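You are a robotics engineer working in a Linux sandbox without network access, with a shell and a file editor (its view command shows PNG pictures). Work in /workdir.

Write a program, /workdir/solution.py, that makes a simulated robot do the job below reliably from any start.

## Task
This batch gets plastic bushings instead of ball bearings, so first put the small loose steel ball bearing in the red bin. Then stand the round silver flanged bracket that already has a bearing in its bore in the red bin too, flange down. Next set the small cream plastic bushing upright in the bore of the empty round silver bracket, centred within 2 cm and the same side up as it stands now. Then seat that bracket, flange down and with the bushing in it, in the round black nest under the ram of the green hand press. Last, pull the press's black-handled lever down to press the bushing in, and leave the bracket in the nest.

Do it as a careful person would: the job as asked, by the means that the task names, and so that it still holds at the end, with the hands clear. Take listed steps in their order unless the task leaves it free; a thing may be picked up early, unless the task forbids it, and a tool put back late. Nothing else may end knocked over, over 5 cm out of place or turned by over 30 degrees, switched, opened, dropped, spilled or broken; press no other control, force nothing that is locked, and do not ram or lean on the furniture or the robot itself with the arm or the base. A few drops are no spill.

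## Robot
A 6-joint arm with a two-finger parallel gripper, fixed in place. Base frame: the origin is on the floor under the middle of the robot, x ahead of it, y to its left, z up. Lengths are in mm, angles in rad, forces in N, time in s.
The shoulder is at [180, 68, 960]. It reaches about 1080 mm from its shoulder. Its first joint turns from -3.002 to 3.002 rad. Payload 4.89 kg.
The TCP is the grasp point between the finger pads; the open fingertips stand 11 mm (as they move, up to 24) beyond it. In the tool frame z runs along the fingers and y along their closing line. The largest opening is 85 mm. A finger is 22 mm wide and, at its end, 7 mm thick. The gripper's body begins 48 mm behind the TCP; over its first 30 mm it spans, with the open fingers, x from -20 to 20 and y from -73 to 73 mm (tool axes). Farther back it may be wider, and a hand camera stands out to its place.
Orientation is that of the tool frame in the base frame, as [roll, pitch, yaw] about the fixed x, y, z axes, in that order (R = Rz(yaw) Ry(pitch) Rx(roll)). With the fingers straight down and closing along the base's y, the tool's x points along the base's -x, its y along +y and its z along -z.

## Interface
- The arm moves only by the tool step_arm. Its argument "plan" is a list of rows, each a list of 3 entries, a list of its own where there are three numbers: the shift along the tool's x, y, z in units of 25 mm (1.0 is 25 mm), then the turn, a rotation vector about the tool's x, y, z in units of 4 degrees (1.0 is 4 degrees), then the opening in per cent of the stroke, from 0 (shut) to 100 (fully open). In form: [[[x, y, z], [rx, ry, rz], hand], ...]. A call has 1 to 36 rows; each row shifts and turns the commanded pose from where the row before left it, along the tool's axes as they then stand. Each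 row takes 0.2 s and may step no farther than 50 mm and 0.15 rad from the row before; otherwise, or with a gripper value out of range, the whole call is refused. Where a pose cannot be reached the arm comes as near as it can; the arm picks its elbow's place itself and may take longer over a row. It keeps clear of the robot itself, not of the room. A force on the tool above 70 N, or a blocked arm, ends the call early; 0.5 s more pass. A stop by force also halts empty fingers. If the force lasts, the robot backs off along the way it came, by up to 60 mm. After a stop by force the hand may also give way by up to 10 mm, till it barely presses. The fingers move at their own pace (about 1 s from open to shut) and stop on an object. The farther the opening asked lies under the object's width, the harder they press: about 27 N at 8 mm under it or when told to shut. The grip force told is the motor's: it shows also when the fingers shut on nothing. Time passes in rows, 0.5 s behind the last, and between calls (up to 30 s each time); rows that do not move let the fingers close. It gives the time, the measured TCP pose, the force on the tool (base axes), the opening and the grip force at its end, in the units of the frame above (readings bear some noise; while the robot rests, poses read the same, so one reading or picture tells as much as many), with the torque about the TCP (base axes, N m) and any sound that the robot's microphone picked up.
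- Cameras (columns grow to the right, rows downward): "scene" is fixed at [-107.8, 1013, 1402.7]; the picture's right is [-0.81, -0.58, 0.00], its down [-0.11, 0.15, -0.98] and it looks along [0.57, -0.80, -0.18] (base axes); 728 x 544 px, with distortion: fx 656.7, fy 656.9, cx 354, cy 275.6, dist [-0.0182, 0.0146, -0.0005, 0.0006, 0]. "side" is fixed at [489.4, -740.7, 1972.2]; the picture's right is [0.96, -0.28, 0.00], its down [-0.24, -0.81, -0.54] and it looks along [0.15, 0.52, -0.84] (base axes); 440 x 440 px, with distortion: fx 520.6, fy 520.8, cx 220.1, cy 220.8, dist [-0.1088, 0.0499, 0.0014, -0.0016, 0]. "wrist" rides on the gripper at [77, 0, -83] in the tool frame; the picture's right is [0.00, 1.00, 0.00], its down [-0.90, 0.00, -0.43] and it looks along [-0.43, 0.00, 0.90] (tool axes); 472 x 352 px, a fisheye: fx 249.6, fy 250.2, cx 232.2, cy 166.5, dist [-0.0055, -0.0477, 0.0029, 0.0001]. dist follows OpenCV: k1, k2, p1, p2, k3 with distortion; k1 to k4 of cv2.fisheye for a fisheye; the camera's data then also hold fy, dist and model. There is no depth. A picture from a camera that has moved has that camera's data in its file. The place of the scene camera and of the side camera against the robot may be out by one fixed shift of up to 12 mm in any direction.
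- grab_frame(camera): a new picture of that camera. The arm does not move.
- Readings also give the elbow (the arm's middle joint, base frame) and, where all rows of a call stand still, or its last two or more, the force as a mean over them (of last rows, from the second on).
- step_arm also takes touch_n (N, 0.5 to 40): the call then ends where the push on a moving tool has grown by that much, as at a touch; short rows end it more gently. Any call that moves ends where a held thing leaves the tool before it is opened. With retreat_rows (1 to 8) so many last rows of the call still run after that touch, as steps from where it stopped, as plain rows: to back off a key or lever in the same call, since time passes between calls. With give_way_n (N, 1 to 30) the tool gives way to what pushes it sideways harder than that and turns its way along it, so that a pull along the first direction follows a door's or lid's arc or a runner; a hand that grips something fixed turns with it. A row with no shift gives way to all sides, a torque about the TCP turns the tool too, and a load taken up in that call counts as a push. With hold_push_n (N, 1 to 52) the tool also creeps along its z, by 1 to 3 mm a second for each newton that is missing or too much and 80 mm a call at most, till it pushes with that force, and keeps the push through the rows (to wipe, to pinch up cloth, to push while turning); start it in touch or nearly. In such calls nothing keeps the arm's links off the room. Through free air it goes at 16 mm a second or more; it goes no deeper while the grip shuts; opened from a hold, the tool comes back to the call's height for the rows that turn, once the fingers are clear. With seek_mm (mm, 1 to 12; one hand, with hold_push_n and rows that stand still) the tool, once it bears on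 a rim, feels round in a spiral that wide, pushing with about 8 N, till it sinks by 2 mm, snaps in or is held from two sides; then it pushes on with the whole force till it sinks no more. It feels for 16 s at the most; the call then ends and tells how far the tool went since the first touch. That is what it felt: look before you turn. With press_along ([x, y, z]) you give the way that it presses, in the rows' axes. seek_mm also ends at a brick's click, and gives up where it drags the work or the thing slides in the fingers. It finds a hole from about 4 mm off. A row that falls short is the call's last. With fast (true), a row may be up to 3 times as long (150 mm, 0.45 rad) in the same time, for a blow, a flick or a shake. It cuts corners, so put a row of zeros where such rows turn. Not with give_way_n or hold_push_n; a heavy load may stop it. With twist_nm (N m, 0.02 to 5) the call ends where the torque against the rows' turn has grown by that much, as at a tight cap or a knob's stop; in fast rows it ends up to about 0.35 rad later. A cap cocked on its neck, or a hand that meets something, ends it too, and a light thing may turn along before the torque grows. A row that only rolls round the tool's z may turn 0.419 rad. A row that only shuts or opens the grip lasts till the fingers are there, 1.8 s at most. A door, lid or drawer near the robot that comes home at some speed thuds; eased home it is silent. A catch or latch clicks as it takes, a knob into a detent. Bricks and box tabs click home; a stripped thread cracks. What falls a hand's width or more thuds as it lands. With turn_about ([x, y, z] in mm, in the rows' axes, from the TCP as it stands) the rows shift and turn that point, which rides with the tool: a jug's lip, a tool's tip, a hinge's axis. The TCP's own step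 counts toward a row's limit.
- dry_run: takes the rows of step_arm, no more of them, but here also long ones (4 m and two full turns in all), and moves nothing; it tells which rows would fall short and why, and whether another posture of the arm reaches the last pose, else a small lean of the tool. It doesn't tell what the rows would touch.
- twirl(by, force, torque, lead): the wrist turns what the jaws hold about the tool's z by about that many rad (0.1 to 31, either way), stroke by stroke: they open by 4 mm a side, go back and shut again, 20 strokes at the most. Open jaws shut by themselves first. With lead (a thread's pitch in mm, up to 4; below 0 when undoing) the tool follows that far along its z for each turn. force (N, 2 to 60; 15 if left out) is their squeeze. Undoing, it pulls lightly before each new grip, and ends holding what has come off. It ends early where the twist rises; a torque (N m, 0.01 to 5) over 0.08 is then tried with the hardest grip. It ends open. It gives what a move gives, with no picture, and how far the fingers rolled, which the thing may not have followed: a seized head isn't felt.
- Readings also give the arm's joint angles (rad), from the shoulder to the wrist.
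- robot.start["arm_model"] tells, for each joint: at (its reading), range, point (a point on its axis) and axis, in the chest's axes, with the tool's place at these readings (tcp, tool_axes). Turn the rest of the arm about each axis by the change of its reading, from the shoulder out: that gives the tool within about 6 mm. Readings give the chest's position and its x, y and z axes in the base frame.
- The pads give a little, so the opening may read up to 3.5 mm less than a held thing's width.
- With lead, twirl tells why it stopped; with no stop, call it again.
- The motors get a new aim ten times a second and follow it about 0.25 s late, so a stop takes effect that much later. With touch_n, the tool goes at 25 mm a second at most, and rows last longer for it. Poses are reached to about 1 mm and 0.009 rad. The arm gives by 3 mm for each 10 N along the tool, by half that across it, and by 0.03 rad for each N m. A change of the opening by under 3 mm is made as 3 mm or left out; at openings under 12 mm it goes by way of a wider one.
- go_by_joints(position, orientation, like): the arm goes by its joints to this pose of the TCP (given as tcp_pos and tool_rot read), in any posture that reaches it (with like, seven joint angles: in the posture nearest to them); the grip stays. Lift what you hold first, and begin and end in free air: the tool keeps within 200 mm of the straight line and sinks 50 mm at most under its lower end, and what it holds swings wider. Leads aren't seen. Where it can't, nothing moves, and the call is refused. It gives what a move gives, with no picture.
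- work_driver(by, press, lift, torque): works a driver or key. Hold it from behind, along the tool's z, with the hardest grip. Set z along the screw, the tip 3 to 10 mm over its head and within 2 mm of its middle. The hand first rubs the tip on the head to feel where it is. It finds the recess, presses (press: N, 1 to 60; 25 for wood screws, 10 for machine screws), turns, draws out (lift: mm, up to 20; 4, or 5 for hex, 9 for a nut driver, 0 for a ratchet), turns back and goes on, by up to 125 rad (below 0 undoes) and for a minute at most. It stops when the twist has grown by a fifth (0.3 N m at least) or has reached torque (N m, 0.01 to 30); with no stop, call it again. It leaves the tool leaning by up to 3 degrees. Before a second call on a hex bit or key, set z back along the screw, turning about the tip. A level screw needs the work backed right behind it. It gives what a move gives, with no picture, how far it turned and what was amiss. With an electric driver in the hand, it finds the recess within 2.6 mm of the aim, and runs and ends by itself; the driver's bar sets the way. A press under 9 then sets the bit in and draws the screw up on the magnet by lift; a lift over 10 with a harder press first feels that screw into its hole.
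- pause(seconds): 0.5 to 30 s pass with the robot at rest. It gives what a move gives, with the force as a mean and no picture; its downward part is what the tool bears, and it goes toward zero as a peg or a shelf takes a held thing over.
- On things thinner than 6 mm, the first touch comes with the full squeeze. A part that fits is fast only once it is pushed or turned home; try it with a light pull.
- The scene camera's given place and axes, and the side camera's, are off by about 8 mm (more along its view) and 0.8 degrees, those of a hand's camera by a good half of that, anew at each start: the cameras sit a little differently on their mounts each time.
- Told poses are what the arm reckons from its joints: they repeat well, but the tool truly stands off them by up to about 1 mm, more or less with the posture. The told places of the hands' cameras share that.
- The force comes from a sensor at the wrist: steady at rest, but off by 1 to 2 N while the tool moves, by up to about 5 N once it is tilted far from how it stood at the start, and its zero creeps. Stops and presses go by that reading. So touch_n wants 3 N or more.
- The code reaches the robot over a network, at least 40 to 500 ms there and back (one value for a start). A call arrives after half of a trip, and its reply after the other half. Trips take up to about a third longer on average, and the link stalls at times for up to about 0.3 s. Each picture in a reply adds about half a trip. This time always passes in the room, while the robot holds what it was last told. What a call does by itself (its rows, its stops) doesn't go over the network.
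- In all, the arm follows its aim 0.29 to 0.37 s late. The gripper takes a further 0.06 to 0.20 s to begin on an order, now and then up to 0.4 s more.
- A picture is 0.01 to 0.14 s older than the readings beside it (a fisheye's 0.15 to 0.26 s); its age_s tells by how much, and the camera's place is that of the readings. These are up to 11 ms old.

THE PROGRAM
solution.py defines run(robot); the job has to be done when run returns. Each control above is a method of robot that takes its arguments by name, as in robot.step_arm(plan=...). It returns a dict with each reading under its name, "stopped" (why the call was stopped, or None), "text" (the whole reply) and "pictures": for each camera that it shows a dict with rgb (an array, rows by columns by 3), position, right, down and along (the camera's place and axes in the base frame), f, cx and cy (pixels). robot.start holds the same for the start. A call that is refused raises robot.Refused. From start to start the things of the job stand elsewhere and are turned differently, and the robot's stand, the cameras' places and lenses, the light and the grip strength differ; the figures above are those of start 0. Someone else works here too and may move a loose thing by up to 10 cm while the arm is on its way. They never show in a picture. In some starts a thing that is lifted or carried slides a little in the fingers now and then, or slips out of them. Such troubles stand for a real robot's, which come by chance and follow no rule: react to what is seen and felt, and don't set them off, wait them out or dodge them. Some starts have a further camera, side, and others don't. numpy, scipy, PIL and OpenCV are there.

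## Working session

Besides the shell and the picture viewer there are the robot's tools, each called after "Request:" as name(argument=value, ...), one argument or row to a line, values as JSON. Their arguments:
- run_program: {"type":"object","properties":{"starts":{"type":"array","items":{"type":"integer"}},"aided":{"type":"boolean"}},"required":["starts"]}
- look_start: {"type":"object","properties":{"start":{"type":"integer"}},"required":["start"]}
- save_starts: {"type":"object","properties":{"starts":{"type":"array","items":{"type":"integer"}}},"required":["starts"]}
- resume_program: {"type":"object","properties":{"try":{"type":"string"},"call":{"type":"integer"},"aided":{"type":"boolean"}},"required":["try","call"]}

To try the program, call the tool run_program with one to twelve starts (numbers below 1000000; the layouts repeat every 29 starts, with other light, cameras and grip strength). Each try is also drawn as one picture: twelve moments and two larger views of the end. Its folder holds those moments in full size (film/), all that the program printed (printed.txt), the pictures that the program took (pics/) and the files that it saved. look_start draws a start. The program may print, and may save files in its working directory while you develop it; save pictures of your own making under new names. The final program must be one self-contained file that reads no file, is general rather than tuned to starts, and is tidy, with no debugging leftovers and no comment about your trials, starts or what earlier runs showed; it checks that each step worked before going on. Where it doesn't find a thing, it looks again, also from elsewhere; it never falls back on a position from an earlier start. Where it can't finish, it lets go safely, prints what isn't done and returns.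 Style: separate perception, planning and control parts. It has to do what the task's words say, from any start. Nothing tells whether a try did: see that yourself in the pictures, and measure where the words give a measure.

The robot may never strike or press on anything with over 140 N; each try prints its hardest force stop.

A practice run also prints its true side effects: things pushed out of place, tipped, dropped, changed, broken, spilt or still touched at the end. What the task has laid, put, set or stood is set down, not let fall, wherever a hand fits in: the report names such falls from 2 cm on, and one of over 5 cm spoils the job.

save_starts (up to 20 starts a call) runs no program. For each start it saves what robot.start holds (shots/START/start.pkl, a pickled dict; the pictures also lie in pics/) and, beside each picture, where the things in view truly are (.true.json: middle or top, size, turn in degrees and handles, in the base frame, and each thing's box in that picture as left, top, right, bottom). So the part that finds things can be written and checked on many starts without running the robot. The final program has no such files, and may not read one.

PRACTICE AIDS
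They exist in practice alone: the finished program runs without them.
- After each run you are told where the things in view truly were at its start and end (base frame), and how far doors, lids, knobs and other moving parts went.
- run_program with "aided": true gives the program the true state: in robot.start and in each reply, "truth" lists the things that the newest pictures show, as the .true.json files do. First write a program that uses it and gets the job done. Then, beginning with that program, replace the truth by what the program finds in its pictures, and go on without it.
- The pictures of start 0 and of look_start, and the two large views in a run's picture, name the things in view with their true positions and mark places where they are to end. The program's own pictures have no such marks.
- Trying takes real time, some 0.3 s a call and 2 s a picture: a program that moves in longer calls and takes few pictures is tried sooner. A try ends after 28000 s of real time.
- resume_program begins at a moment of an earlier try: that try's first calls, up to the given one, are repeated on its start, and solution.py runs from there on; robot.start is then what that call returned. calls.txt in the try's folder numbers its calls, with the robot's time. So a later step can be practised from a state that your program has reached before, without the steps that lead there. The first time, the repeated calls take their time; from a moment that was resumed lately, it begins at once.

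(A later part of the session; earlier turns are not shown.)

```bash
cd /workdir; cat src/b_perception.py
```

```text
# ======================================================================================
# Perception
# ======================================================================================

HAND_CAMERA = np.array([76.85, 0.0, -82.97])
HAND_CAMERA_AXES = np.array([[0.0, 1.0, 0.0], [-0.9027, 0.0, -0.4304], [-0.4304, 0.0, 0.9027]])
MOUNT_SCATTER = np.array([4.0, 4.0, 6.0, 0.35 * DEG, 0.35 * DEG, 0.35 * DEG])

# Stretches of the outline of one fully open finger as the hand camera sees it, in the tool's frame.
FINGER_OUTLINE = np.array([
    [[-9.7, 42.1, -24.0], [-9.7, 42.1, 4.0]],
    [[-6.0, 42.2, 9.5], [5.0, 42.1, 9.6]],
    [[7.4, 55.3, -3.9], [7.4, 55.4, -22.1]],
    [[12.2, 72.9, -44.6], [12.2, 71.1, -59.0]],
    [[11.3, 64.8, -35.4], [11.3, 68.2, -34.4]],
    [[16.8, 38.7, -56.7], [16.7, 32.9, -63.5]],
    [[9.8, 9.8, -48.7], [9.8, 16.1, -48.7]],
    [[9.7, 2.4, -50.1], [9.7, 7.9, -48.7]],
    [[12.4, 51.7, -29.0], [12.5, 54.5, -31.5]]])


@dataclass
class Shot:
    """A picture of the hand camera, with the tool's place and the opening when it was taken."""
    picture: dict
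    position: np.ndarray
    axes: np.ndarray
    opening: float


class Camera:
    """The hand's fisheye at one place. The mount is its shift and turn from where it is told to be."""

    def __init__(self, picture, position, axes, mount):
        self.focal = np.array([picture["f"], picture["fy"]])
        self.centre = np.array([picture["cx"], picture["cy"]])
        self.distortion = np.array(picture["dist"], float)
        self.position = position + mount[:3] @ axes
        self.axes = Rotation.from_rotvec(mount[3:]).as_matrix().T @ axes

    def bend(self, angles):
        return angles * np.polyval([*self.distortion[::-1], 1.0], angles ** 2)

    def project(self, points):
        local = (points - self.position) @ self.axes.T
        angles = np.arctan2(np.linalg.norm(local[..., :2], axis=-1), local[..., 2])
        radii = self.bend(np.minimum(angles, 1.3))
        return self.centre + self.focal * unit(local[..., :2]) * radii[..., None]

    def places(self, pixels, height):
        """Where the rays through pixels meet a level; far away for those that do not."""
        offsets = (pixels - self.centre) / self.focal
        table = np.linspace(0, 1.3, 400)
        angles = np.interp(np.linalg.norm(offsets, axis=-1), self.bend(table), table)[..., None]
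        rays = np.concatenate([unit(offsets) * np.sin(angles), np.cos(angles)], -1) @ self.axes
        return self.position + rays * (height - self.position[2]) / np.minimum(rays[..., 2:], -1e-3)


class View(Camera):
    """A picture of the hand camera, with the parts of it that show the room."""

    def __init__(self, shot, mount, held_spheres=()):
        picture = shot.picture
        axes = np.array([picture["right"], picture["down"], picture["along"]], float)
        super().__init__(picture, np.array(picture["position"], float), axes, mount)
        logs = np.log(cv2.GaussianBlur(picture["rgb"].astype(np.float32), (0, 0), 0.7) + 12)
        red, green, blue = np.moveaxis(logs, 2, 0)
        self.light, self.red = logs.mean(2), np.ascontiguousarray(red)
        self.redness = red - np.maximum(2 * green - blue, blue)
        self.greenness = green - (red + blue) / 2
        self.yellowness = np.minimum(red, green) - blue

        rows, columns = np.indices(self.light.shape)
        reach = np.linalg.norm((np.dstack([columns, rows]) - self.centre) / self.focal, axis=2)
        self.clear = (reach < 0.93).astype(np.uint8)
        for *centre, radius in [*hand_spheres(shot.opening), *held_spheres]:
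            self.blot(self.clear, shot.position + shot.axes @ centre, radius + 1)

    def blot(self, mask, centre, radius):
        """Take what a sphere covers out of a mask."""
        if (centre - self.position) @ self.axes[2] > radius + 4:
            size = self.focal[0] * radius / np.linalg.norm(centre - self.position)
            pixel = np.round(self.project(centre)).astype(int)
            cv2.circle(mask, tuple(pixel.tolist()), int(size + 1), 0, -1)

    def sample(self, image, points):
        """The image's values at a grid of points, and where the view of them is clear."""
        pixels = self.project(points).astype(np.float32)
        values = cv2.remap(image, pixels, None, cv2.INTER_CUBIC, borderMode=cv2.BORDER_REPLICATE)
        return values, cv2.remap(self.clear, pixels, None, cv2.INTER_NEAREST) > 0

    def edges(self, grid, step):
        """The light on a grid of points, its edges, and where the view of it is clear.

        An edge is a complex number of twice its bearing, near 1 in size if it is over the grain.
        """
        edges, power = 0.0, 0.0
        for image in (self.red, 1.5 * self.greenness, self.light):
            values, clear = self.sample(image, grid)
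            slope_y, slope_x = np.gradient(values, step)
            slopes = slope_x + 1j * slope_y
            slopes /= 2.5 * np.median(np.abs(slopes[clear])) + 0.003 if clear.any() else 1.0
            edges, power = edges + slopes ** 2, power + np.abs(slopes) ** 2
        size = np.sqrt(power) + 1e-6
        return values, clear * edges / (size * (size + 1.7)), clear


def level_grid(middle, half_size, step):
    """Points on a level square; rows run along y and columns along x."""
    steps = np.arange(-int(half_size / step), int(half_size / step) + 1) * step
    return middle + np.dstack([*np.meshgrid(steps, steps), np.zeros((len(steps),) * 2)])


def fit_edges(sights, guess, scatter, reaches):
    """Adjust a model till its edges lie on those in pictures.

    Each sight is an image and a function that gives, for the model's numbers, pixels on its
    edges and pixels a little to the brighter side of them. Returns the numbers and the share of
    the edges that were met.
    """
    numbers = guess
    for reach in reaches:
        found = []
        for image, edges_of in sights:
            pixels, beside = edges_of(numbers)
            normals = unit(beside - pixels)
            steps = np.arange(-reach - 1, reach + 1.01, 0.25)
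            lines = (pixels[:, None] + steps[:, None] * normals[:, None]).astype(np.float32)
            profiles = cv2.remap(image, lines, None, cv2.INTER_CUBIC, borderValue=np.nan)
            rises = np.nan_to_num(profiles[:, 4:] - profiles[:, :-4])
            weights = np.maximum(rises - 0.7 * rises.max(1, keepdims=True), 1e-9)
            offsets = (weights * steps[2:-2]).sum(1) / weights.sum(1)
            strength = np.clip(rises.max(1) / 0.04, 0, 1) * (np.abs(offsets) < reach)
            found.append((edges_of, pixels + offsets[:, None] * normals, normals, strength))

        def misses(numbers, found=found):
            return np.concatenate([((edges_of(numbers)[0] - targets) * normals).sum(1)
                                   for edges_of, targets, normals, _ in found])

        strengths = np.concatenate([strength for *_, strength in found])
        numbers = least_squares(
            lambda numbers: np.append(strengths * misses(numbers) / 0.3,
                                      (numbers - guess) / scatter),
            numbers, x_scale=scatter, loss="soft_l1").x
    return numbers, np.mean(strengths * (np.abs(misses(numbers)) < 1.2))


def find_mount(shots):
    """How the hand camera truly sits, from the outline of the open fingers in its pictures."""
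    mean = np.mean([shot.picture["rgb"] for shot in shots], axis=(0, 3)).astype(np.float32)
    told = np.mean([(shot.picture["position"] - shot.position) @ shot.axes for shot in shots], 0)
    image = cv2.GaussianBlur(np.log(mean + 25), (0, 0), 0.8)
    points = np.linspace(FINGER_OUTLINE[:, 0], FINGER_OUTLINE[:, 1], 6, axis=1).reshape(-1, 3)
    onward = 0.3 * np.repeat(unit(FINGER_OUTLINE[:, 1] - FINGER_OUTLINE[:, 0]), 6, axis=0)
    mirror = np.array([1, -1, 1])
    points, onward = np.vstack([points, points * mirror]), np.vstack([onward, -onward * mirror])

    def outline(mount, shifts=0.0):
        camera = Camera(shots[0].picture, told, HAND_CAMERA_AXES, mount)
        pixels = camera.project(points - shifts)
        along = unit(camera.project(points + onward - shifts) - pixels)
        return pixels, pixels + along[..., ::-1] * [1, -1]

    def contrast(shifts):
        sides = outline(np.zeros(6), (shifts @ HAND_CAMERA_AXES)[:, None])
        dark, bright = (cv2.remap(image, (side - (sides[1] - sides[0]) / 2).astype(np.float32), None,
                                  cv2.INTER_LINEAR, borderMode=cv2.BORDER_REPLICATE) for side in sides)
        return np.clip(bright - dark, -0.06, 0.06).sum(1)

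    across = np.arange(-14, 14.1, 0.7)
    shifts = np.array(list(product(across, across, np.arange(-21, 21.1, 1.5))))
    shift = shifts[np.argmax(np.concatenate([contrast(some) for some in np.array_split(shifts, 20)]))]
    return fit_edges([(image, outline)], np.append(shift, np.zeros(3)), MOUNT_SCATTER,
                     (4, 2.5, 1.5, 1.5))


def likeness(image, clear, pattern, extent):
    """The correlation of an image's clear parts with a pattern, for every place of the pattern."""
    def spread(values, weights):
        return cv2.filter2D(values * clear, -1, weights * extent, borderType=cv2.BORDER_CONSTANT)

    count = spread(1.0, 1.0) + 1e-6
    mean, mean_pattern = spread(image, 1.0) / count, spread(1.0, pattern) / count
    both = spread(image, pattern) / count - mean * mean_pattern
    scatter = spread(image ** 2, 1.0) / count - mean ** 2
    scatter_pattern = spread(1.0, pattern ** 2) / count - mean_pattern ** 2
    seen = np.minimum(count / (0.5 * extent.sum()), 1)
    return seen * both / np.sqrt((np.abs(scatter) + 0.001) * (np.abs(scatter_pattern) + 0.02))


def find_press(view, middle, reach, step, yaws):
    """The press's green base with the dark nest on it, at the bench's edge over the green floor.

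    Returns the press's frame and how well the picture bears it out, up to 1.
    """
    grid = level_grid(middle * [1, 1, 0] + PRESS_BASE_Z * UP, reach + 300, step)
    green, clear = view.sample(view.greenness, grid)
    paint = green + view.sample(view.yellowness, grid)[0]
    green, paint = (np.clip(image, -0.2, 0.6).astype(float) for image in (green, paint))
    within = np.linalg.norm((grid - middle)[..., :2], axis=2) <= reach
    best, best_score = None, -np.inf
    for yaw in yaws:
        u, v, _ = np.moveaxis(level_grid(np.zeros(3), 360, step) @ turn_z(yaw), 2, 0)
        base = (u > -84) & (np.abs(v) < 82) & (np.hypot(u, v) > NEST_RADIUS + 2)
        around_base = (u > -110) & (u < 100) & (np.abs(v) < 125)
        along_edge = (u > -230) & (u < -60) & (np.abs(v) < 300)
        scores = within * (likeness(paint, clear, 1.0 * base, 1.0 * around_base)
                           + likeness(green, clear, 1.0 * (u < -148), 1.0 * along_edge)) / 2
        if scores.max() > best_score:
            x, y, _ = grid[np.unravel_index(np.argmax(scores), scores.shape)]
            best, best_score = Frame(x, y, yaw), scores.max()
    return best, best_score


def measure_press(views, press):
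    """The press's frame, from the outline of the nest and the edge of the bench's front rail."""
    def nest_outline(view):
        angles = np.arange(0, 360, 7.5) * DEG
        outward = np.column_stack([np.cos(angles), np.sin(angles), np.zeros(len(angles))])
        facing = outward @ unit((view.position - press.origin) * [1, 1, 0])
        points = np.where(facing[:, None] > 0.2, (NEST_RADIUS - 1.3) * outward + PRESS_BASE_Z * UP,
                          NEST_RADIUS * outward + NEST_Z * UP)
        return lambda numbers: [view.project(Frame(*numbers[:3]).origin + points + aside * outward)
                                for aside in (0, 0.3)]

    def rail_edge(view):
        """The front rail's foot against the green floor, where it seems to lie at the bench's height."""
        depth = RAIL_FOOT[0]
        eye = press.to_local(view.position)
        depth += (eye[0] - depth) * (BENCH_Z - RAIL_FOOT[1]) / (eye[2] - RAIL_FOOT[1])
        points = np.array([(depth, v, BENCH_Z) for v in np.linspace(-300, 650, 61)])
        return lambda numbers: [
            view.project(Frame(*numbers[:3]).to_base(points + [numbers[3] - aside, 0, 0]))
            for aside in (0, 0.3)]

    sights = [(views[0].greenness, rail_edge(views[0]))]
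    sights += [(view.greenness, nest_outline(view)) for view in views]
    numbers, met = fit_edges(sights, np.array([press.x, press.y, press.yaw, 0.0]),
                             np.array([10, 10, 3 * DEG, 6]), (12, 7, 4, 2.5, 1.5))
    return Frame(*numbers[:3]), met


class BinOutline:
    """The outline of the red patch over the bench in one picture, as rays that graze the bin."""

    HEIGHTS = [*np.linspace(BENCH_Z, BIN_RIM_Z - 6, 5), BIN_RIM_Z - 5, BIN_RIM_Z]
    HALF_SIZES = np.array([BIN_BODY] * 5 + [BIN_OUTER] * 2)[:, None]

    def __init__(self, view, scene, tolerance):
        self.hits, self.tolerance = None, tolerance
        places = view.places(np.dstack(np.indices(view.light.shape)[::-1]), BENCH_Z + 40)
        steep = unit(view.position - places)[..., 2] > 0.4
        clear = view.clear.copy()
        for kind, foot in scene.parts.items():      # shiny parts beside the bin mirror its red
            if not in_bin(scene, foot):
                view.blot(clear, foot + kind.height / 2 * UP, kind.radius + 4)
        region = over_bench(scene.press, places, (0, 130)) & steep & (clear > 0)
        red = region & (view.redness > 0.45)
        if red.sum() < 600 or view.position[2] < BIN_RIM_Z + 40:
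            return
        mask = region & (view.redness > 0.45 * np.median(view.redness[red]))
        mask = cv2.morphologyEx(mask.astype(np.uint8), cv2.MORPH_OPEN, np.ones((3, 3)))
        lines = cv2.findContours(mask, cv2.RETR_EXTERNAL, cv2.CHAIN_APPROX_NONE)[0]
        largest = max(map(cv2.contourArea, lines), default=0)
        pixels = [line[:, 0] for line in lines if cv2.contourArea(line) > max(largest / 8, 300)]
        pixels = np.vstack([np.zeros((0, 2), int), *pixels])
        inner = cv2.erode(region.astype(np.uint8), np.ones((7, 7)), borderValue=0)
        pixels = pixels[inner[pixels[:, 1], pixels[:, 0]] > 0]
        if len(pixels) >= 80:
            pixels = pixels[::1 + len(pixels) // 200]
            self.hits = np.array([view.places(pixels, height) for height in self.HEIGHTS])
            self.middle = np.median(places[red], axis=0)

    def misses(self, frame):
        """How far each ray passes outside the bin, were it to stand there."""
        beyond = np.abs(frame.to_local(self.hits)[..., :2]) - self.HALF_SIZES
        return (np.linalg.norm(np.maximum(beyond, 0), axis=2) + np.minimum(beyond.max(2), 0)).min(0)

    def contradicts(self, frame):
        return self.hits is not None and np.mean(self.misses(frame) > 7) > self.tolerance

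    def confirms(self, frame):
        return (self.hits is not None and not self.contradicts(frame)
                and np.mean(np.abs(self.misses(frame)) < 5) > 0.5)

    def fit(self, known=None):
        """The bin's frame, if three of its sides show."""
        if self.hits is None:
            return None
        guesses = [(*self.middle[:2], yaw) for yaw in np.arange(0, 180, 30) * DEG]
        if known and self.confirms(known):
            guesses = [(known.x, known.y, known.yaw)]
        fits = []
        for numbers in guesses:
            for scale in (12.0, 2.0):
                fit = least_squares(lambda numbers: self.misses(Frame(*numbers)), numbers,
                                    x_scale=[1, 1, 0.01], loss="cauchy", f_scale=scale, max_nfev=15)
                numbers = fit.x
            fits.append(fit)
        frame = Frame(*min(fits, key=lambda fit: fit.cost).x)
        grazing = np.abs(self.misses(frame)) < 3
        local = frame.to_local(self.hits[-1, grazing])[:, :2]
        at_ends = np.argmax(np.abs(local) - BIN_OUTER, axis=1) == 0
        sides = np.bincount(2 * at_ends + (np.where(at_ends, *local.T) > 0), minlength=4)
        good = grazing.mean() > 0.6 and np.sort(sides)[1] >= 8 and not self.contradicts(frame)
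        return frame if good else None


class RoundMarks:
    """Measures, for every place on a patch of a level surface, how well round marks fit there."""

    def __init__(self, view, middle, reach):
        self.view = view
        self.step = max(0.4 * np.linalg.norm(middle - view.position) / view.focal[0], 0.4)
        self.step = max(self.step, reach / 130)
        self.grid = level_grid(middle, reach + 30, self.step)
        self.toward = np.arctan2(*(view.position - middle)[1::-1])
        self.layers = {}

    def layer(self, height):
        """The picture laid on a level: its light, its edges by direction, and where it is clear."""
        if height not in self.layers:
            self.layers[height] = self.view.edges(self.grid + height * UP, self.step)
        return self.layers[height]

    def ring(self, radius, width, side=0):
        """Weights on a ring, on its near (1) or far (-1) side or all round, and their bearings."""
        offsets = level_grid(np.zeros(3), radius + 3 * width + self.step, self.step)
        angles = np.arctan2(offsets[..., 1], offsets[..., 0])
        weights = np.exp(-0.5 * ((np.linalg.norm(offsets, axis=2) - radius) / width) ** 2)
        weights *= np.clip(1 + 3 * side * np.cos(angles - self.toward), 0, 2)
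        return weights / weights.sum(), angles

    @staticmethod
    def spread(image, weights):
        return cv2.filter2D(image.astype(np.float32), -1, weights.astype(np.float32))

    def edge(self, radius, height, side=0):
        """Near 1 where a circular edge lies around the place, near 0 elsewhere."""
        _, edges, clear = self.layer(height)
        weights, angles = self.ring(radius, max(0.5, 0.7 * self.step), side)
        fit = (self.spread(edges.real, weights * np.cos(2 * angles))
               + self.spread(edges.imag, weights * np.sin(2 * angles)))
        return fit / np.maximum(self.spread(clear, weights), 0.6)

    def tone(self, radius, height, width=1.5):
        """The mean light on a ring around the place."""
        light, _, clear = self.layer(height)
        weights, _ = self.ring(radius, width)
        return (self.spread((light - light.mean()) * clear, weights)
                / np.maximum(self.spread(clear, weights), 0.02) + light.mean())

    def peak(self, scores, at):
        """The place of a peak, finer than the grid."""
        near = tuple(slice(index - 2, index + 3) for index in at)
        weights = np.maximum(scores[near] - 0.9 * scores[at], 0)
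        return np.tensordot(weights, self.grid[near], 2) / weights.sum()


def find_tape(view, press):
    """The stack of cream tape rolls to the right of the press, if it shows."""
    marks = RoundMarks(view, press.to_base([40, -240, BENCH_Z]), 170)
    top = TAPE_TOP_Z - BENCH_Z
    scores = (marks.edge(TAPE_HOLE, top) + marks.edge(TAPE_RADIUS, top, -1)
              + marks.edge(TAPE_RADIUS, 0, 1)) / 3
    scores *= press.to_local(marks.grid)[..., 1] < -120
    x, y, _ = marks.grid[np.unravel_index(np.argmax(scores), scores.shape)]
    return Frame(x, y, 0.0) if scores.max() > 0.3 else None


@dataclass
class Sighting:
    """A part in a picture, and how much it looks like each kind of its size."""
    foot: np.ndarray
    score: float
    evidence: dict

    def kind(self, expected=()):
        return max(self.evidence, key=lambda kind: self.evidence[kind] + 1.3 * (kind in expected))


def find_parts(view, middle, reach, least=0.25):
    """The parts that stand upright near a place and at its height, the surest first."""
    marks = RoundMarks(view, middle, reach)
    edge, tone = marks.edge, marks.tone
    flange = (2 * edge(24, 4) + edge(23.7, 0, 1)) / 3
    bore = (2 * edge(11, BOSS_HEIGHT) + edge(14.3, BOSS_HEIGHT)) / 3
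    inner_race = (edge(3.6, LOADED.height) + edge(6.2, LOADED.height)) / 2
    outer_race = (edge(8.6, LOADED.height) + edge(10.7, LOADED.height, -1)) / 2
    bracket = 0.6 * flange + 0.4 * np.maximum(bore, (inner_race + outer_race) / 2)
    bracket *= flange > least
    core = tone(0, LOADED.height, 1.2)
    dark_core = np.minimum(tone(19, 4) - core, 1.3)
    bright_race = np.minimum(tone(4.8, LOADED.height, 0.6) - tone(7.4, LOADED.height, 0.6), 0.4)
    loaded = 2.7 * dark_core + 2 * bright_race - 3 * edge(11, BOSS_HEIGHT) - 0.15
    fitted = 4 * (core - tone(9.7, LOADED.height, 0.6) - 0.29)

    dark_seal = (tone(4.7, 8, 0.6) + tone(9.7, 8, 0.6)) / 2 - tone(7.4, 8, 0.6)
    paleness = tone(8, 3, 0.8) - tone(13, 3, 0.8)
    bearing = (sum(edge(radius, 8) for radius in (3.3, 6.2, 8.6, 10.8)) + edge(10.5, 0, 1)) / 5
    bearing *= np.clip(0.45 + 3 * dark_seal + 1.5 * np.maximum(-paleness, 0), 0, 1)
    bushing = (edge(10, 0, 1) + edge(10.6, 4, 1) + edge(10.5, 2) + edge(7, 16, -1)) / 4
    bushing *= np.clip(4 * paleness - 0.45 - 5 * np.maximum(dark_seal, 0), 0, 1)

    def evidence_at(at):
        if bracket[at] < scores[at]:
            return {BEARING: 4 * bearing[at], BUSHING: 4 * bushing[at]}
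        return {EMPTY: 0.0, LOADED: loaded[at], FITTED: fitted[at]}

    # What lies in a bracket's bore looks like a loose part, so plain brackets go first.
    plain = bracket > 0.38
    scores = np.where(plain, bracket, np.max([bracket, bearing, bushing], axis=0))
    ranks = scores + plain
    peaks = (scores > least) & (ranks == cv2.dilate(ranks, np.ones((5, 5))))
    peaks &= np.linalg.norm(marks.grid - middle, axis=2) <= reach
    found = []
    for at in sorted(zip(*np.nonzero(peaks)), key=lambda at: -ranks[at]):
        foot = marks.peak(bracket if plain[at] else scores, at)
        new = Sighting(foot, float(scores[at]), evidence_at(at))
        if all(np.linalg.norm(foot - other.foot) > 0.8 * (other.kind().radius + new.kind().radius)
               for other in found):
            found.append(new)
    return found


class Eyes:
    """Keeps the scene up to date from the pictures of the hand camera."""

    LEAD_SCORE = 0.27      # worth a closer look, or enough for a part that is expected there
    SURE_SCORE = 0.40      # enough to name a part that is not expected there

    def __init__(self, scene):
        self.scene, self.mount = scene, np.zeros(6)
        self.open_shots, self.press_shots = [], []
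        self.bin_seen_from, self.bin_in_sight = np.inf, False
        self.stray_red = None      # a red patch that the known place of the bin does not explain
        self.false_alarms, self.scores = 0, {}

    def keep(self, shot):
        """Pictures that show the fingers fully open tell how the camera sits."""
        if shot.opening > STROKE - 1.5:
            self.open_shots.append(shot)
        return shot

    def view(self, shot, held_spheres=()):
        return View(shot, self.mount, held_spheres)

    def measure_station(self):
        """Measure the camera's mount, and with it the press and the tape beside it."""
        mount, met = find_mount(self.open_shots)
        if met < 0.5:
            raise Trouble("the fingers do not show well in the hand camera")
        self.mount = mount
        views = [View(shot, mount) for shot in self.press_shots]
        press, met = measure_press(views, self.scene.press)
        if met < 0.45:
            raise Trouble("the nest does not show well")
        self.scene.press = press
        self.scene.tape = next(filter(None, (find_tape(view, press) for view in views[::-1])), None)

    def watch_bin(self, view):
        """Follow the bin, and take the parts in it along when it has been moved."""
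        scene, known = self.scene, self.scene.bin
        outline = BinOutline(view, scene, min(0.1 + 0.15 * self.false_alarms, 0.45))
        frame = outline.fit(known)
        self.bin_in_sight = bool(frame or known and outline.confirms(known))
        if not frame:
            if outline.hits is not None and (not known or outline.contradicts(known)):
                self.stray_red = outline.middle
            return
        self.false_alarms += bool(self.stray_red is not None and known and outline.confirms(known))
        self.stray_red = None
        distance = np.linalg.norm(view.position - frame.origin - BIN_RIM_Z * UP)
        if known and outline.confirms(known) and distance > self.bin_seen_from:
            return
        if known:
            frame.yaw = known.yaw + wrap(2 * (frame.yaw - known.yaw)) / 2
            for kind, foot in scene.parts.items():
                if in_bin(scene, foot):
                    scene.parts[kind] = frame.to_base(known.to_local(foot))
        scene.bin, self.bin_seen_from = frame, distance

    def sightings(self, view, place, reach):
        """The parts in plain sight near a place, whatever they stand on, the surest first."""
        scene, found = self.scene, []
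        blocks = obstacles(scene, without=scene.parts)
        for level in np.unique(resting_height(scene, level_grid(place, reach, reach / 8))):
            middle = place * [1, 1, 0] + level * UP
            for sighting in find_parts(view, middle, reach, self.LEAD_SCORE):
                sight = np.linspace(sighting.foot + 5 * UP, view.position, 40)[None]
                if (abs(resting_height(scene, sighting.foot) - level) < 1
                        and over_bench(scene.press, sighting.foot, (4, 20))
                        and distance_to_blocks(sight, np.zeros(1), blocks)[0] > 0):
                    found.append(sighting)
        return sorted(found, key=lambda sighting: -sighting.score)

    def identify(self, view, place, expected=()):
        """Note the part that stands in the middle of a close view."""
        parts = self.scene.parts
        for sighting in self.sightings(view, place, 20)[:1]:
            kind = sighting.kind(expected)
            least = self.scores[kind] if kind in parts else self.SURE_SCORE
            if kind in expected or sighting.score > least:
                parts[kind], self.scores[kind] = sighting.foot, sighting.score

    def measure(self, view, kind):
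        """The place of a part that should stand about where it was last seen."""
        for sighting in self.sightings(view, self.scene.parts[kind], 12):
            if kind in sighting.evidence:
                return sighting.foot
        raise Trouble(f"the {kind.label} is not where it was")
```

```bash
cd /workdir; cat src/c_planning.py
```

```text
# ======================================================================================
# Planning
# ======================================================================================
# A pose is [x, y, z, heading, tilt, roll] of the TCP. With no tilt the fingers point down;
# a tilt leans them forward along the heading, with the camera trailing below; the roll turns
# the tool about its own axis. Paths run straight in these six numbers, so that a held part
# stays upright between two poses of equal tilt.

FINGERS_DOWN = np.diag([-1.0, 1.0, -1.0])
TRAVEL_MARGIN = 16.0     # room kept around the robot on its way
WORK_MARGIN = 3.0        # room kept around the hand at a part
HOVER = 34.0             # height of the last look over a place
SAFE_HEIGHT = 97.0       # at this height over a place the hand and its load clear the bin
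NEST_HOVER = NEST_RIM + 10
NEST_TILT = 45 * DEG     # keeps the hand clear of both the bench and the ram
GRASP_TILTS = np.array([0, 8, 15, 22, -8, -15, -22, 30, -30, 38, -38, 45]) * DEG
HANDLE_OPENING, HANDLE_STANDOFF = 56.0, 75.0


def make_pose(position, heading, tilt=0.0, roll=0.0):
    return np.array([*position, heading, tilt, roll], float)


def shifted(pose, shift):
    return pose + np.concatenate([shift, np.zeros(3)])


def backed_off(pose, distance):
    return shifted(pose, -distance * tool_axes(pose)[:, 2])


def hover_height(tilt):
    """The height of the last look over a part; a leaning hand looks from higher up."""
    return np.interp(tilt, [15 * DEG, NEST_TILT], [HOVER, SAFE_HEIGHT])


def tool_axes(poses):
    poses = np.asarray(poses)
    angles = poses[..., 3:] * [1, -1, -1]
    return Rotation.from_euler("ZYZ", angles).as_matrix() @ FINGERS_DOWN


def poses_from_axes(positions, axes):
    """Poses for a run of well tilted tool frames, with no jumps in their angles."""
    heading, tilt, roll = Rotation.from_matrix(axes @ FINGERS_DOWN).as_euler("ZYZ").T
    angles = np.column_stack([wrap(heading + np.pi), tilt, wrap(np.pi - roll)])
    return np.hstack([positions, np.unwrap(angles, axis=0)])


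def sample_path(corners, stride, turn):
    """Poses along a path, at most a stride and a turn apart."""
    poses = [corners[0]]
    for start, end in zip(corners, corners[1:]):
        change = end - start
        count = max(np.linalg.norm(change[:3]) / stride, np.abs(change[3:]).sum() / turn, 1)
        poses.extend(np.linspace(start, end, int(np.ceil(count)) + 1)[1:])
    return np.array(poses)


@dataclass
class Hold:
    """A held part, the hand's tilt at which it is upright, and its foot in the tool's frame."""
    kind: Kind
    tilt: float
    in_hand: np.ndarray

    def pose(self, foot, heading):
        """The pose that puts the part on a given spot."""
        pose = make_pose(foot, heading, self.tilt)
        return shifted(pose, -tool_axes(pose) @ self.in_hand)

    def spheres(self):
        """Spheres that fill the part, in the tool's frame."""
        angles = np.arange(12) * 30 * DEG
        ring = np.column_stack([np.cos(angles), np.sin(angles), np.zeros(12)])
        points = np.vstack([ring * (self.kind.radius - 4) + 4 * UP,
                            ring * 6 + (self.kind.height - 4) * UP])
        points = points @ tool_axes(make_pose(np.zeros(3), 0.0, self.tilt)) + self.in_hand
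        return np.column_stack([points, np.full(len(points), 4.0)])


def planned_hold(kind, tilt, off_middle):
    """A hold that puts the lowest corner of the fingertips at the part's gripping height."""
    corner = 10.0 * np.clip(tilt / (30 * DEG), -1, 1)
    lowest = np.array([corner, 0.0, fingertip_reach(np.mean(kind.widths))])
    rise = kind.tip_height + (11.0 - abs(corner)) * abs(np.sin(tilt))
    upright = tool_axes(make_pose(np.zeros(3), 0.0, tilt))
    return Hold(kind, tilt, lowest + np.array([off_middle, 0.0, -rise]) @ upright)


class Kinematics:
    """The arm in the posture it starts in: elbow up, wrist beside the forearm."""

    def __init__(self, start):
        model = start["arm_model"]
        base, shoulder, _, elbow, wrist, knuckle, flange = np.array(model["point"], float)
        sideways, outward = np.array(model["axis"][1]), -np.array(model["axis"][5])
        self.base = np.array(start["chest position"]) + base
        self.upper_arm = np.linalg.norm(np.cross(elbow - shoulder, sideways))
        self.forearm = np.linalg.norm(np.cross(wrist - elbow, sideways))
        self.offsets = [(point - base) @ sideways for point in (shoulder, elbow, knuckle)]
        self.wrist_link = (flange - knuckle) @ outward
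        self.tool_length = (model["tcp"] - knuckle) @ np.array(model["tool_axes"][2])
        self.limits = np.delete(np.array(model["range"]), 2, axis=0) + [0.12, -0.12]
        self.limits[2, 0] = 0.3                      # elbow short of stretched
        self.limits[4] = 0.35, np.pi - 0.35          # wrist short of its singular line

    def solve(self, poses):
        """Joint angles, whether they are allowed, and spheres that fill the arm's links."""
        axes = tool_axes(poses)
        centre = poses[:, :3] - self.tool_length * axes[:, :, 2] - self.base
        spread = self.offsets[2] / np.maximum(np.hypot(centre[:, 0], centre[:, 1]), 1e-6)
        swing = wrap(np.arctan2(centre[:, 1], centre[:, 0]) - np.arcsin(np.minimum(spread, 1)))
        radial = np.column_stack([np.cos(swing), np.sin(swing), np.zeros(len(swing))])
        sideways = np.cross(UP, radial)
        outward = unit(np.cross(axes[:, :, 2], sideways))
        knuckle = centre - self.wrist_link * outward
        out, high = (knuckle * radial).sum(1), knuckle[:, 2]
        fold = ((out ** 2 + high ** 2 - self.upper_arm ** 2 - self.forearm ** 2)
                / (2 * self.upper_arm * self.forearm))
        bend = np.arccos(np.clip(fold, -1, 1))
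        lean = np.arctan2(out, high) - np.arctan2(
            self.forearm * np.sin(bend), self.upper_arm + self.forearm * np.cos(bend))
        pitch = np.arctan2(-outward[:, 2], (outward * radial).sum(1))
        joints = np.column_stack([
            swing, lean, bend, wrap(lean + bend - pitch - 1.8) + 1.8,
            np.arccos(np.clip((axes[:, :, 2] * sideways).sum(1), -1, 1)),
            np.arctan2((axes[:, :, 1] * outward).sum(1), -(axes[:, :, 0] * outward).sum(1))])
        allowed = ((joints > self.limits[:, 0]) & (joints < self.limits[:, 1])).all(1)
        allowed &= spread < 0.7

        upper = self.upper_arm * (np.sin(lean)[:, None] * radial + np.cos(lean)[:, None] * UP)
        shoulder, elbow = self.offsets[0] * sideways, upper + self.offsets[1] * sideways
        wrist = knuckle + (self.offsets[1] - self.offsets[2]) * sideways
        links = [(shoulder + upper / 2, shoulder + upper, 4, 72), (elbow, elbow, 1, 72),
                 (elbow, wrist + 22 * unit(wrist - elbow), 10, 61),
                 (wrist - 12 * sideways, knuckle + 12 * sideways, 5, 51),
                 (knuckle - 16 * outward, centre + 4 * outward, 4, 50),
                 (centre - 18 * axes[:, :, 2], centre + 20 * axes[:, :, 2], 2, 50)]
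        centres = np.concatenate([np.linspace(a, b, n, axis=1) for a, b, n, _ in links], axis=1)
        radii = np.concatenate([np.full(n, radius) for _, _, n, radius in links])
        return joints, allowed, centres + self.base, radii

    def is_smooth(self, poses):
        """Whether no joint jumps between poses that follow each other closely."""
        return np.abs(np.diff(self.solve(poses)[0], axis=0)).max(initial=0) <= 0.45

    def unwound(self, pose, like):
        """The same pose, its angles chosen so that the last joint need not pass its stop."""
        joints = self.solve(np.array([pose, like]))[0]
        pose = pose.copy()
        pose[5] = like[5] + wrap(pose[5] - like[5])
        wound = [q[5] - q[0] + p[3] - p[5] for q, p in zip(joints, (pose, like))]
        pose[3] -= 2 * np.pi * np.round((wound[0] - wound[1]) / (2 * np.pi))
        return pose

    def bearing_of(self, point):
        """The heading that points from the robot to a place."""
        return np.arctan2(point[1] - self.base[1], point[0] - self.base[0])


class Planner:
    """Chooses grasps, places and ways that the arm reaches with room to spare."""

    def __init__(self, kinematics, scene):
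        self.arm, self.scene = kinematics, scene
        self.random = np.random.default_rng(0)
        self.padding = 0.0       # more room around the arm's links, once they have been blocked
        self.variety = 0.0       # how far to stray from the best choice, once that has failed

    def room(self, poses, spheres, blocks, floor=None):
        """The least gap around the robot at each pose; far below zero where out of reach."""
        poses = np.atleast_2d(poses)
        gaps = np.full(len(poses), -1000.0)
        _, allowed, links, link_radii = self.arm.solve(poses)
        for chosen in np.array_split(np.flatnonzero(allowed), 1 + allowed.sum() // 400):
            if not len(chosen):
                continue
            hand = (poses[chosen, None, :3]
                    + spheres[:, :3] @ tool_axes(poses[chosen]).transpose(0, 2, 1))
            centres = np.concatenate([hand, links[chosen]], axis=1)
            radii = np.concatenate([spheres[:, 3], link_radii + self.padding])
            gap = distance_to_blocks(centres, radii, blocks)
            to_forearm = np.linalg.norm(hand[:, ::6, None] - links[chosen, None, :13], axis=3)
            gap = np.minimum(gap, to_forearm.min((1, 2)) - 80)
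            headroom = centres[..., 2] - radii - BENCH_Z
            if floor is None:
                headroom = headroom[:, radii > 10]
            gaps[chosen] = np.minimum(gap, headroom.min(1) + (floor or 0.0))
        return gaps

    def room_along(self, corners, spheres, blocks):
        poses = sample_path(corners, 12.0, 0.08)
        return self.room(poses, spheres, blocks).min() if self.arm.is_smooth(poses) else -1000.0

    def room_in_descent(self, poses, spheres, blocks, heights):
        """The least gap on the way straight down to each pose."""
        gaps = self.room(poses, spheres, blocks)
        for height in heights:
            open_ = gaps > 0
            if open_.any():
                above = shifted(poses[open_], height * UP)
                gaps[open_] = np.minimum(gaps[open_], self.room(above, spheres, blocks))
        return gaps

    def merit(self, poses, gaps, enough=14.0):
        """Favours room, then an upright hand, a bent elbow and an unwound wrist."""
        joints = self.arm.solve(poses)[0]
        merit = (np.minimum(gaps, enough) - 0.12 * np.abs(poses[:, 4]) / DEG
                 - 14 * np.maximum(0.65 - joints[:, 2], 0) - 0.7 * np.abs(joints[:, 5]))
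        merit += self.random.normal(0, self.variety, len(poses))
        return np.where(gaps >= WORK_MARGIN, merit, -np.inf)

    # ---- ways ----

    def lifted_clear(self, pose, spheres, blocks):
        """The lowest pose straight over this one that has room to travel."""
        stack = np.array([shifted(pose, height * UP) for height in np.arange(0, 170, 8.0)])
        gaps = self.room(stack, spheres, blocks, floor=0.0)
        blocked = np.flatnonzero(gaps < min(gaps[0], WORK_MARGIN) - 2)
        gaps = np.minimum(gaps[:blocked[0]] if len(blocked) else gaps, TRAVEL_MARGIN + 3)
        best = int(np.argmax(gaps - 0.5 * np.arange(len(gaps))))
        return stack[best], gaps[best]

    def way(self, start, goal, spheres, loaded=False):
        """Corners of a free path from one pose to another; a load is kept low and over the bench."""
        blocks, goal = obstacles(self.scene), self.arm.unwound(goal, start)
        ends = [self.lifted_clear(pose, spheres, blocks) for pose in (start, goal)]
        (first, first_gap), (last, last_gap) = ends
        if last_gap < WORK_MARGIN:
            raise OutOfReach("the place is out of reach")

        def length(corners):
            steps = np.diff(corners, axis=0)
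            return np.linalg.norm(steps[:, :3], axis=1).sum() + 12 * (np.abs(steps).sum(1) > 1).sum()

        def overhang(corners):
            depths = self.scene.press.to_local(corners[:, :3])[:, 0]
            return max(BENCH_DEPTH[0] + 25 - depths.min(), depths.max() - BENCH_DEPTH[1] + 25, 0)

        def roomy(poses):
            """Near an end that is tight, less room will do."""
            near = [gap - 1 + 0.05 * np.linalg.norm(poses[:, :3] - end[:3], axis=1)
                    for end, gap in ends]
            usual = np.clip(min(first_gap, last_gap) - 2, 10, TRAVEL_MARGIN)
            margins = np.minimum(np.minimum(*near), usual)
            return (self.room(poses, spheres, blocks, floor=0.0) >= margins).all()

        heads = [[first, *self.low_leg(first, last, spheres, blocks)]] * loaded + [[first]]
        limits = [overhang(np.array([first, last]))] * loaded + [np.inf]
        for limit, detours, head in product(limits, (self.plain_detours, self.random_detours), heads):
            ways = [np.array([*head, *between, last]) for between in detours(head[-1], last)]
            for corners in sorted(ways, key=length):
                if overhang(corners) <= limit + 1 and roomy(corners):
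                    poses = sample_path(corners, 12.0, 0.08)
                    if self.arm.is_smooth(poses) and roomy(poses):
                        return [start, *corners, goal]
        raise OutOfReach("no free way was found")

    def low_leg(self, first, last, spheres, blocks):
        """A level stretch toward a higher pose, as far as there is room, and the rise after it."""
        low = np.linspace(first, last, 30)
        high = low.copy()
        low[:, 2], high[:, 2] = first[2], max(first[2], last[2])
        leeway = bin_leeway(self.scene) if in_bin(self.scene, last[:3]) else []
        gaps = self.room(low, spheres, [*blocks, *leeway], floor=0.0)
        free = np.logical_and.accumulate(gaps >= TRAVEL_MARGIN)
        free &= self.room(high, spheres, blocks) >= TRAVEL_MARGIN
        end = np.flatnonzero(free).max(initial=0)
        return [low[end], high[end]]

    def plain_detours(self, first, last):
        """Ways that rise, draw back from the press and the shelf, or do both."""
        press = self.scene.press

        def moved(pose, height, depth):
            u, v, z = press.to_local(pose[:3])
            return make_pose(press.to_base([min(u, depth), v, max(z, height)]), *pose[3:])

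        yield []
        for height in (0, 835, 865, 895, 930, 980):
            for depth in (np.inf, 40, -20, -62, -120, -200, -280):
                rise, sink = moved(first, height, np.inf), moved(last, height, np.inf)
                out, back = moved(first, height, depth), moved(last, height, depth)
                yield from ([rise, out, back, sink], [rise, out, sink], [rise, back, sink])

    def random_detours(self, first, last):
        for _ in range(250):
            between = [first + share * (last - first) for share in np.sort(self.random.random(2))]
            for pose in between:
                pose[:4] += self.random.normal([0, 0, 60, 0], [130, 130, 80, 0.4])
            yield between

    # ---- grasps and places ----

    def headings(self, hold, foot, without=()):
        """Poses that hold a part on a spot, and their merits."""
        headings = self.arm.bearing_of(foot) + np.arange(-180, 180, 7.5) * DEG
        poses = np.array([hold.pose(foot, heading) for heading in headings])
        blocks = obstacles(self.scene, without=(hold.kind, *without))
        gaps = self.room_in_descent(poses, hand_spheres(hold.kind.opening), blocks,
                                    (15, HOVER, 60, SAFE_HEIGHT))
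        eyes = poses[:, :3] + hover_height(hold.tilt) * UP + tool_axes(poses) @ HAND_CAMERA
        return poses, self.merit(poses, gaps) - self.hidden(foot, eyes, hold.kind.radius + 2)

    def bore_places(self, hold):
        """Poses that hold the bushing as deep in the bracket as the fingers go, and their merits."""
        foot = self.scene.parts[EMPTY] + (BOSS_HEIGHT - BUSHING.tip_height) * UP
        return self.headings(hold, foot, without=(EMPTY,))

    def bin_places(self, hold):
        """Poses that stand a held part on a free spot in the bin, and their merits."""
        kind, scene = hold.kind, self.scene
        span = BIN_INNER - kind.radius - 12
        spots = scene.bin.to_base([(u, v, BIN_FLOOR_Z) for u in np.linspace(-span[0], span[0], 7)
                                   for v in np.linspace(-span[1], span[1], 5)])
        for other, foot in scene.parts.items():
            if other is not kind:
                spots = spots[np.linalg.norm(spots - foot, axis=1) > 46]
        turned = np.array([hold.pose(np.zeros(3), scene.bin.yaw + turn)
                           for turn in np.arange(0, 360, 15) * DEG])
        poses = np.concatenate([shifted(turned, spot) for spot in spots])
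        spheres = np.vstack([hand_spheres(kind.opening), hold.spheres()])
        blocks = obstacles(scene, without=(kind,))
        gaps = self.room_in_descent(poses, spheres, blocks, (40, SAFE_HEIGHT))
        central = np.linalg.norm(scene.bin.to_local(spots)[:, :2], axis=1) < 30
        crowding = np.repeat(8 * central * (kind is BEARING), len(turned))    # the bracket comes next
        return poses, self.merit(poses, gaps, enough=18.0) - crowding

    def place_below(self, hold, start):
        """The pose that stands a held part right under where it is, if there is room."""
        foot = start[:3] + tool_axes(start) @ hold.in_hand
        pose = shifted(start, (resting_height(self.scene, foot) - foot[2]) * UP)
        spheres = np.vstack([hand_spheres(hold.kind.opening), hold.spheres()])
        gaps = self.room(sample_path([start, pose], 6.0, 0.08), spheres, obstacles(self.scene))
        free = gaps.min() > min(gaps[0] - 1, 1)
        return pose if free and over_bench(self.scene.press, foot, (-25, 0)) else None

    def bench_place(self, hold, start):
        """A pose that stands a held part on an open spot of the bench, before the shelf."""
        spots = self.scene.press.to_base([(u, v, BENCH_Z) for u in (-30, 10, 50)
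                                          for v in range(150, 620, 30)])
        blocks = obstacles(self.scene, without=(hold.kind,))
        gaps = distance_to_blocks(spots[:, None] + 6 * UP, np.zeros(1), blocks, horizon=110.0)
        order = np.argsort(0.03 * np.linalg.norm(spots - start[:3], axis=1) - gaps)
        for spot in spots[order][gaps[order] > hold.kind.radius + 15]:
            pose = self.choose(*self.headings(hold, spot), start)
            if pose is not None:
                return pose
        raise Trouble("there is no open spot on the bench")

    def wrist_turns(self, poses, others):
        """How far the wrist's joints turn, all told, from each pose to each of the others."""
        wrists, other_wrists = (self.arm.solve(group)[0][:, 3:] for group in (poses, others))
        return np.abs(wrists[:, None] - other_wrists).sum(2)

    def choose(self, poses, merits, start):
        """The best of some poses to go to from a given one, or None."""
        merits = merits - 1.5 * self.wrist_turns(poses, start[None])[:, 0]
        return poses[np.argmax(merits)] if np.isfinite(merits.max()) else None

    def grasp(self, kind, places=None, tilts=GRASP_TILTS):
        """The grasp that does best over taking the part, carrying it and setting it down, or None."""
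        best, best_merit = None, -np.inf
        for off_middle, tilt in product((0, 5, -5), tilts):
            if off_middle and abs(tilt) > 20 * DEG:
                continue
            hold = planned_hold(kind, tilt, off_middle)
            poses, merits = self.headings(hold, self.scene.parts[kind])
            merits = merits - 1.2 * abs(off_middle)
            if places and merits.max() > best_merit:
                goals, goal_merits = places(hold)
                merits = np.max(np.minimum(merits[:, None], goal_merits)
                                - 1.5 * self.wrist_turns(poses, goals), axis=1)
            if merits.max() > best_merit:
                best, best_merit = poses[np.argmax(merits)], merits.max()
        return best

    def nest_approach(self, hold):
        """Poses beside the press, seated in the nest, and drawn back from it."""
        press, spheres = self.scene.press, hand_spheres(FITTED.opening)
        blocks = obstacles(self.scene, without=(FITTED,))
        best, best_merit = None, -np.inf
        for offset, entry in product(np.arange(-60, 31, 10) * DEG, np.array([95, 125, 180]) * DEG):
            heading = press.yaw + offset
            seated = hold.pose(press.to_base([0, 0, NEST_Z]), heading)
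            over = shifted(seated, NEST_HOVER * UP)
            beside = shifted(over, turn_z(press.yaw + entry) @ [105, 0, 0])
            away = shifted(over, turn_z(heading) @ [-125, 0, 8])
            if self.room_along([seated, over, away], spheres, blocks) > WORK_MARGIN:
                gap = self.room_along([beside, over], spheres, blocks)
                merit = self.merit(seated[None], np.array([gap]))[0] - 3 * abs(offset) - 4 * entry
                if merit > best_merit:
                    best, best_merit = np.array([beside, seated, away]), merit
        if best is None:
            raise Trouble("the hand cannot reach the nest")
        return best

    def lever_arc(self, angles, around, slant, flip):
        """Poses that turn with the handle, with one finger before it and one behind."""
        press = self.scene.press
        swings = Rotation.from_rotvec(np.outer(LEVER_LEAN - angles, [0, 1, 0])).as_matrix()
        pointing = turn_z(-around) @ [np.sin(slant), 0.0, -np.cos(slant)]
        closing = turn_z(-around) @ [0.0, flip, 0.0]
        grip = np.column_stack([np.cross(closing, pointing), closing, pointing])
        positions = press.to_base(LEVER_PIVOT + swings @ (HANDLE_REACH * UP + 2 * pointing))
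        return poses_from_axes(positions, turn_z(press.yaw) @ swings @ grip)

    def lever_grip(self):
        """How far round the handle, how slanted and which side up the hand holds it."""
        blocks, spheres = obstacles(self.scene, lever=False), hand_spheres(HANDLE_OPENING)
        best, best_merit = None, -np.inf
        for grip in product(np.arange(35, 76, 5) * DEG, np.arange(70, 91, 5) * DEG, (1, -1)):
            arc = self.lever_arc(np.linspace(0, LEVER_TRAVEL, 11), *grip)
            corners = np.array([backed_off(arc[0], HANDLE_STANDOFF), *arc])
            joints, allowed = self.arm.solve(corners)[:2]
            merit = grip[0] + 1.5 * min(joints[:, 2].min(), 0.7) + np.sin(joints[:, 4]).min()
            merit -= max(np.abs(joints[:, 5]).max() - 2.5, 0)
            if allowed.all() and merit > best_merit:
                if self.room_along(corners, spheres, blocks) > 12:
                    best, best_merit = grip, merit
        if best is None:
            raise Trouble("the arm cannot follow the lever")
        return best

    # ---- places to look from ----

    def hidden(self, target, eyes, radius):
        """How far tall things reach into the view of a round place, from each of some eyes."""
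        blocks = obstacles(self.scene, without=self.scene.parts)
        tall = blocks[blocks[:, 2] + blocks[:, 5] > target[2] + 20]
        sight = np.linspace(target + 4 * UP, eyes, 30, axis=1)[:, 1:]
        return np.maximum(radius - distance_to_blocks(sight, np.zeros(1), tall), 0)

    def viewpoint(self, target, distance, spheres, tilts, slope, turn):
        """A pose with a clear view down on a place, at about a given slope and heading."""
        offsets, tilts, aims = np.array(list(product(
            np.arange(-150, 151, 15) * DEG, tilts, np.arange(5, 36, 10) * DEG))).T
        headings, slopes = self.scene.press.yaw + turn + offsets, tilts + aims
        eyes = target + distance * np.column_stack([
            -np.sin(slopes) * np.cos(headings), -np.sin(slopes) * np.sin(headings), np.cos(slopes)])
        poses = np.column_stack([eyes, headings, tilts, np.zeros(len(eyes))])
        poses[:, :3] -= tool_axes(poses) @ HAND_CAMERA

        blocks = obstacles(self.scene, without=self.scene.parts)
        costs = np.abs(offsets) + 2 * np.abs(slopes - slope) + np.abs(tilts)
        costs += 0.15 * self.hidden(target, eyes, 26)
        costs += self.random.normal(0, 0.2 * self.variety, len(costs))
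        costs[self.room(poses, spheres, blocks, floor=0.0) < TRAVEL_MARGIN + 4] = np.inf
        if np.isinf(costs.min()):
            raise OutOfReach("there is no place to look from")
        return poses[np.argmin(costs)]

    def lookouts(self):
        """Places on the bench to search, each with a heading to look at it from."""
        spots = [(70, 150), (70, 340), (70, 530), (20, -170), (70, 720), (210, 480), (210, 250),
                 (170, 60), (50, -350)]
        return [(self.scene.press.to_base([u, v, BENCH_Z]), turn * DEG)
                for turn in (0, 70, -70) for u, v in spots]

    def overview(self):
        """A pose well clear of everything, with the press and the bench's edge in sight."""
        return make_pose(self.scene.press.to_base([-200, 200, 1170]), self.scene.press.yaw)
```

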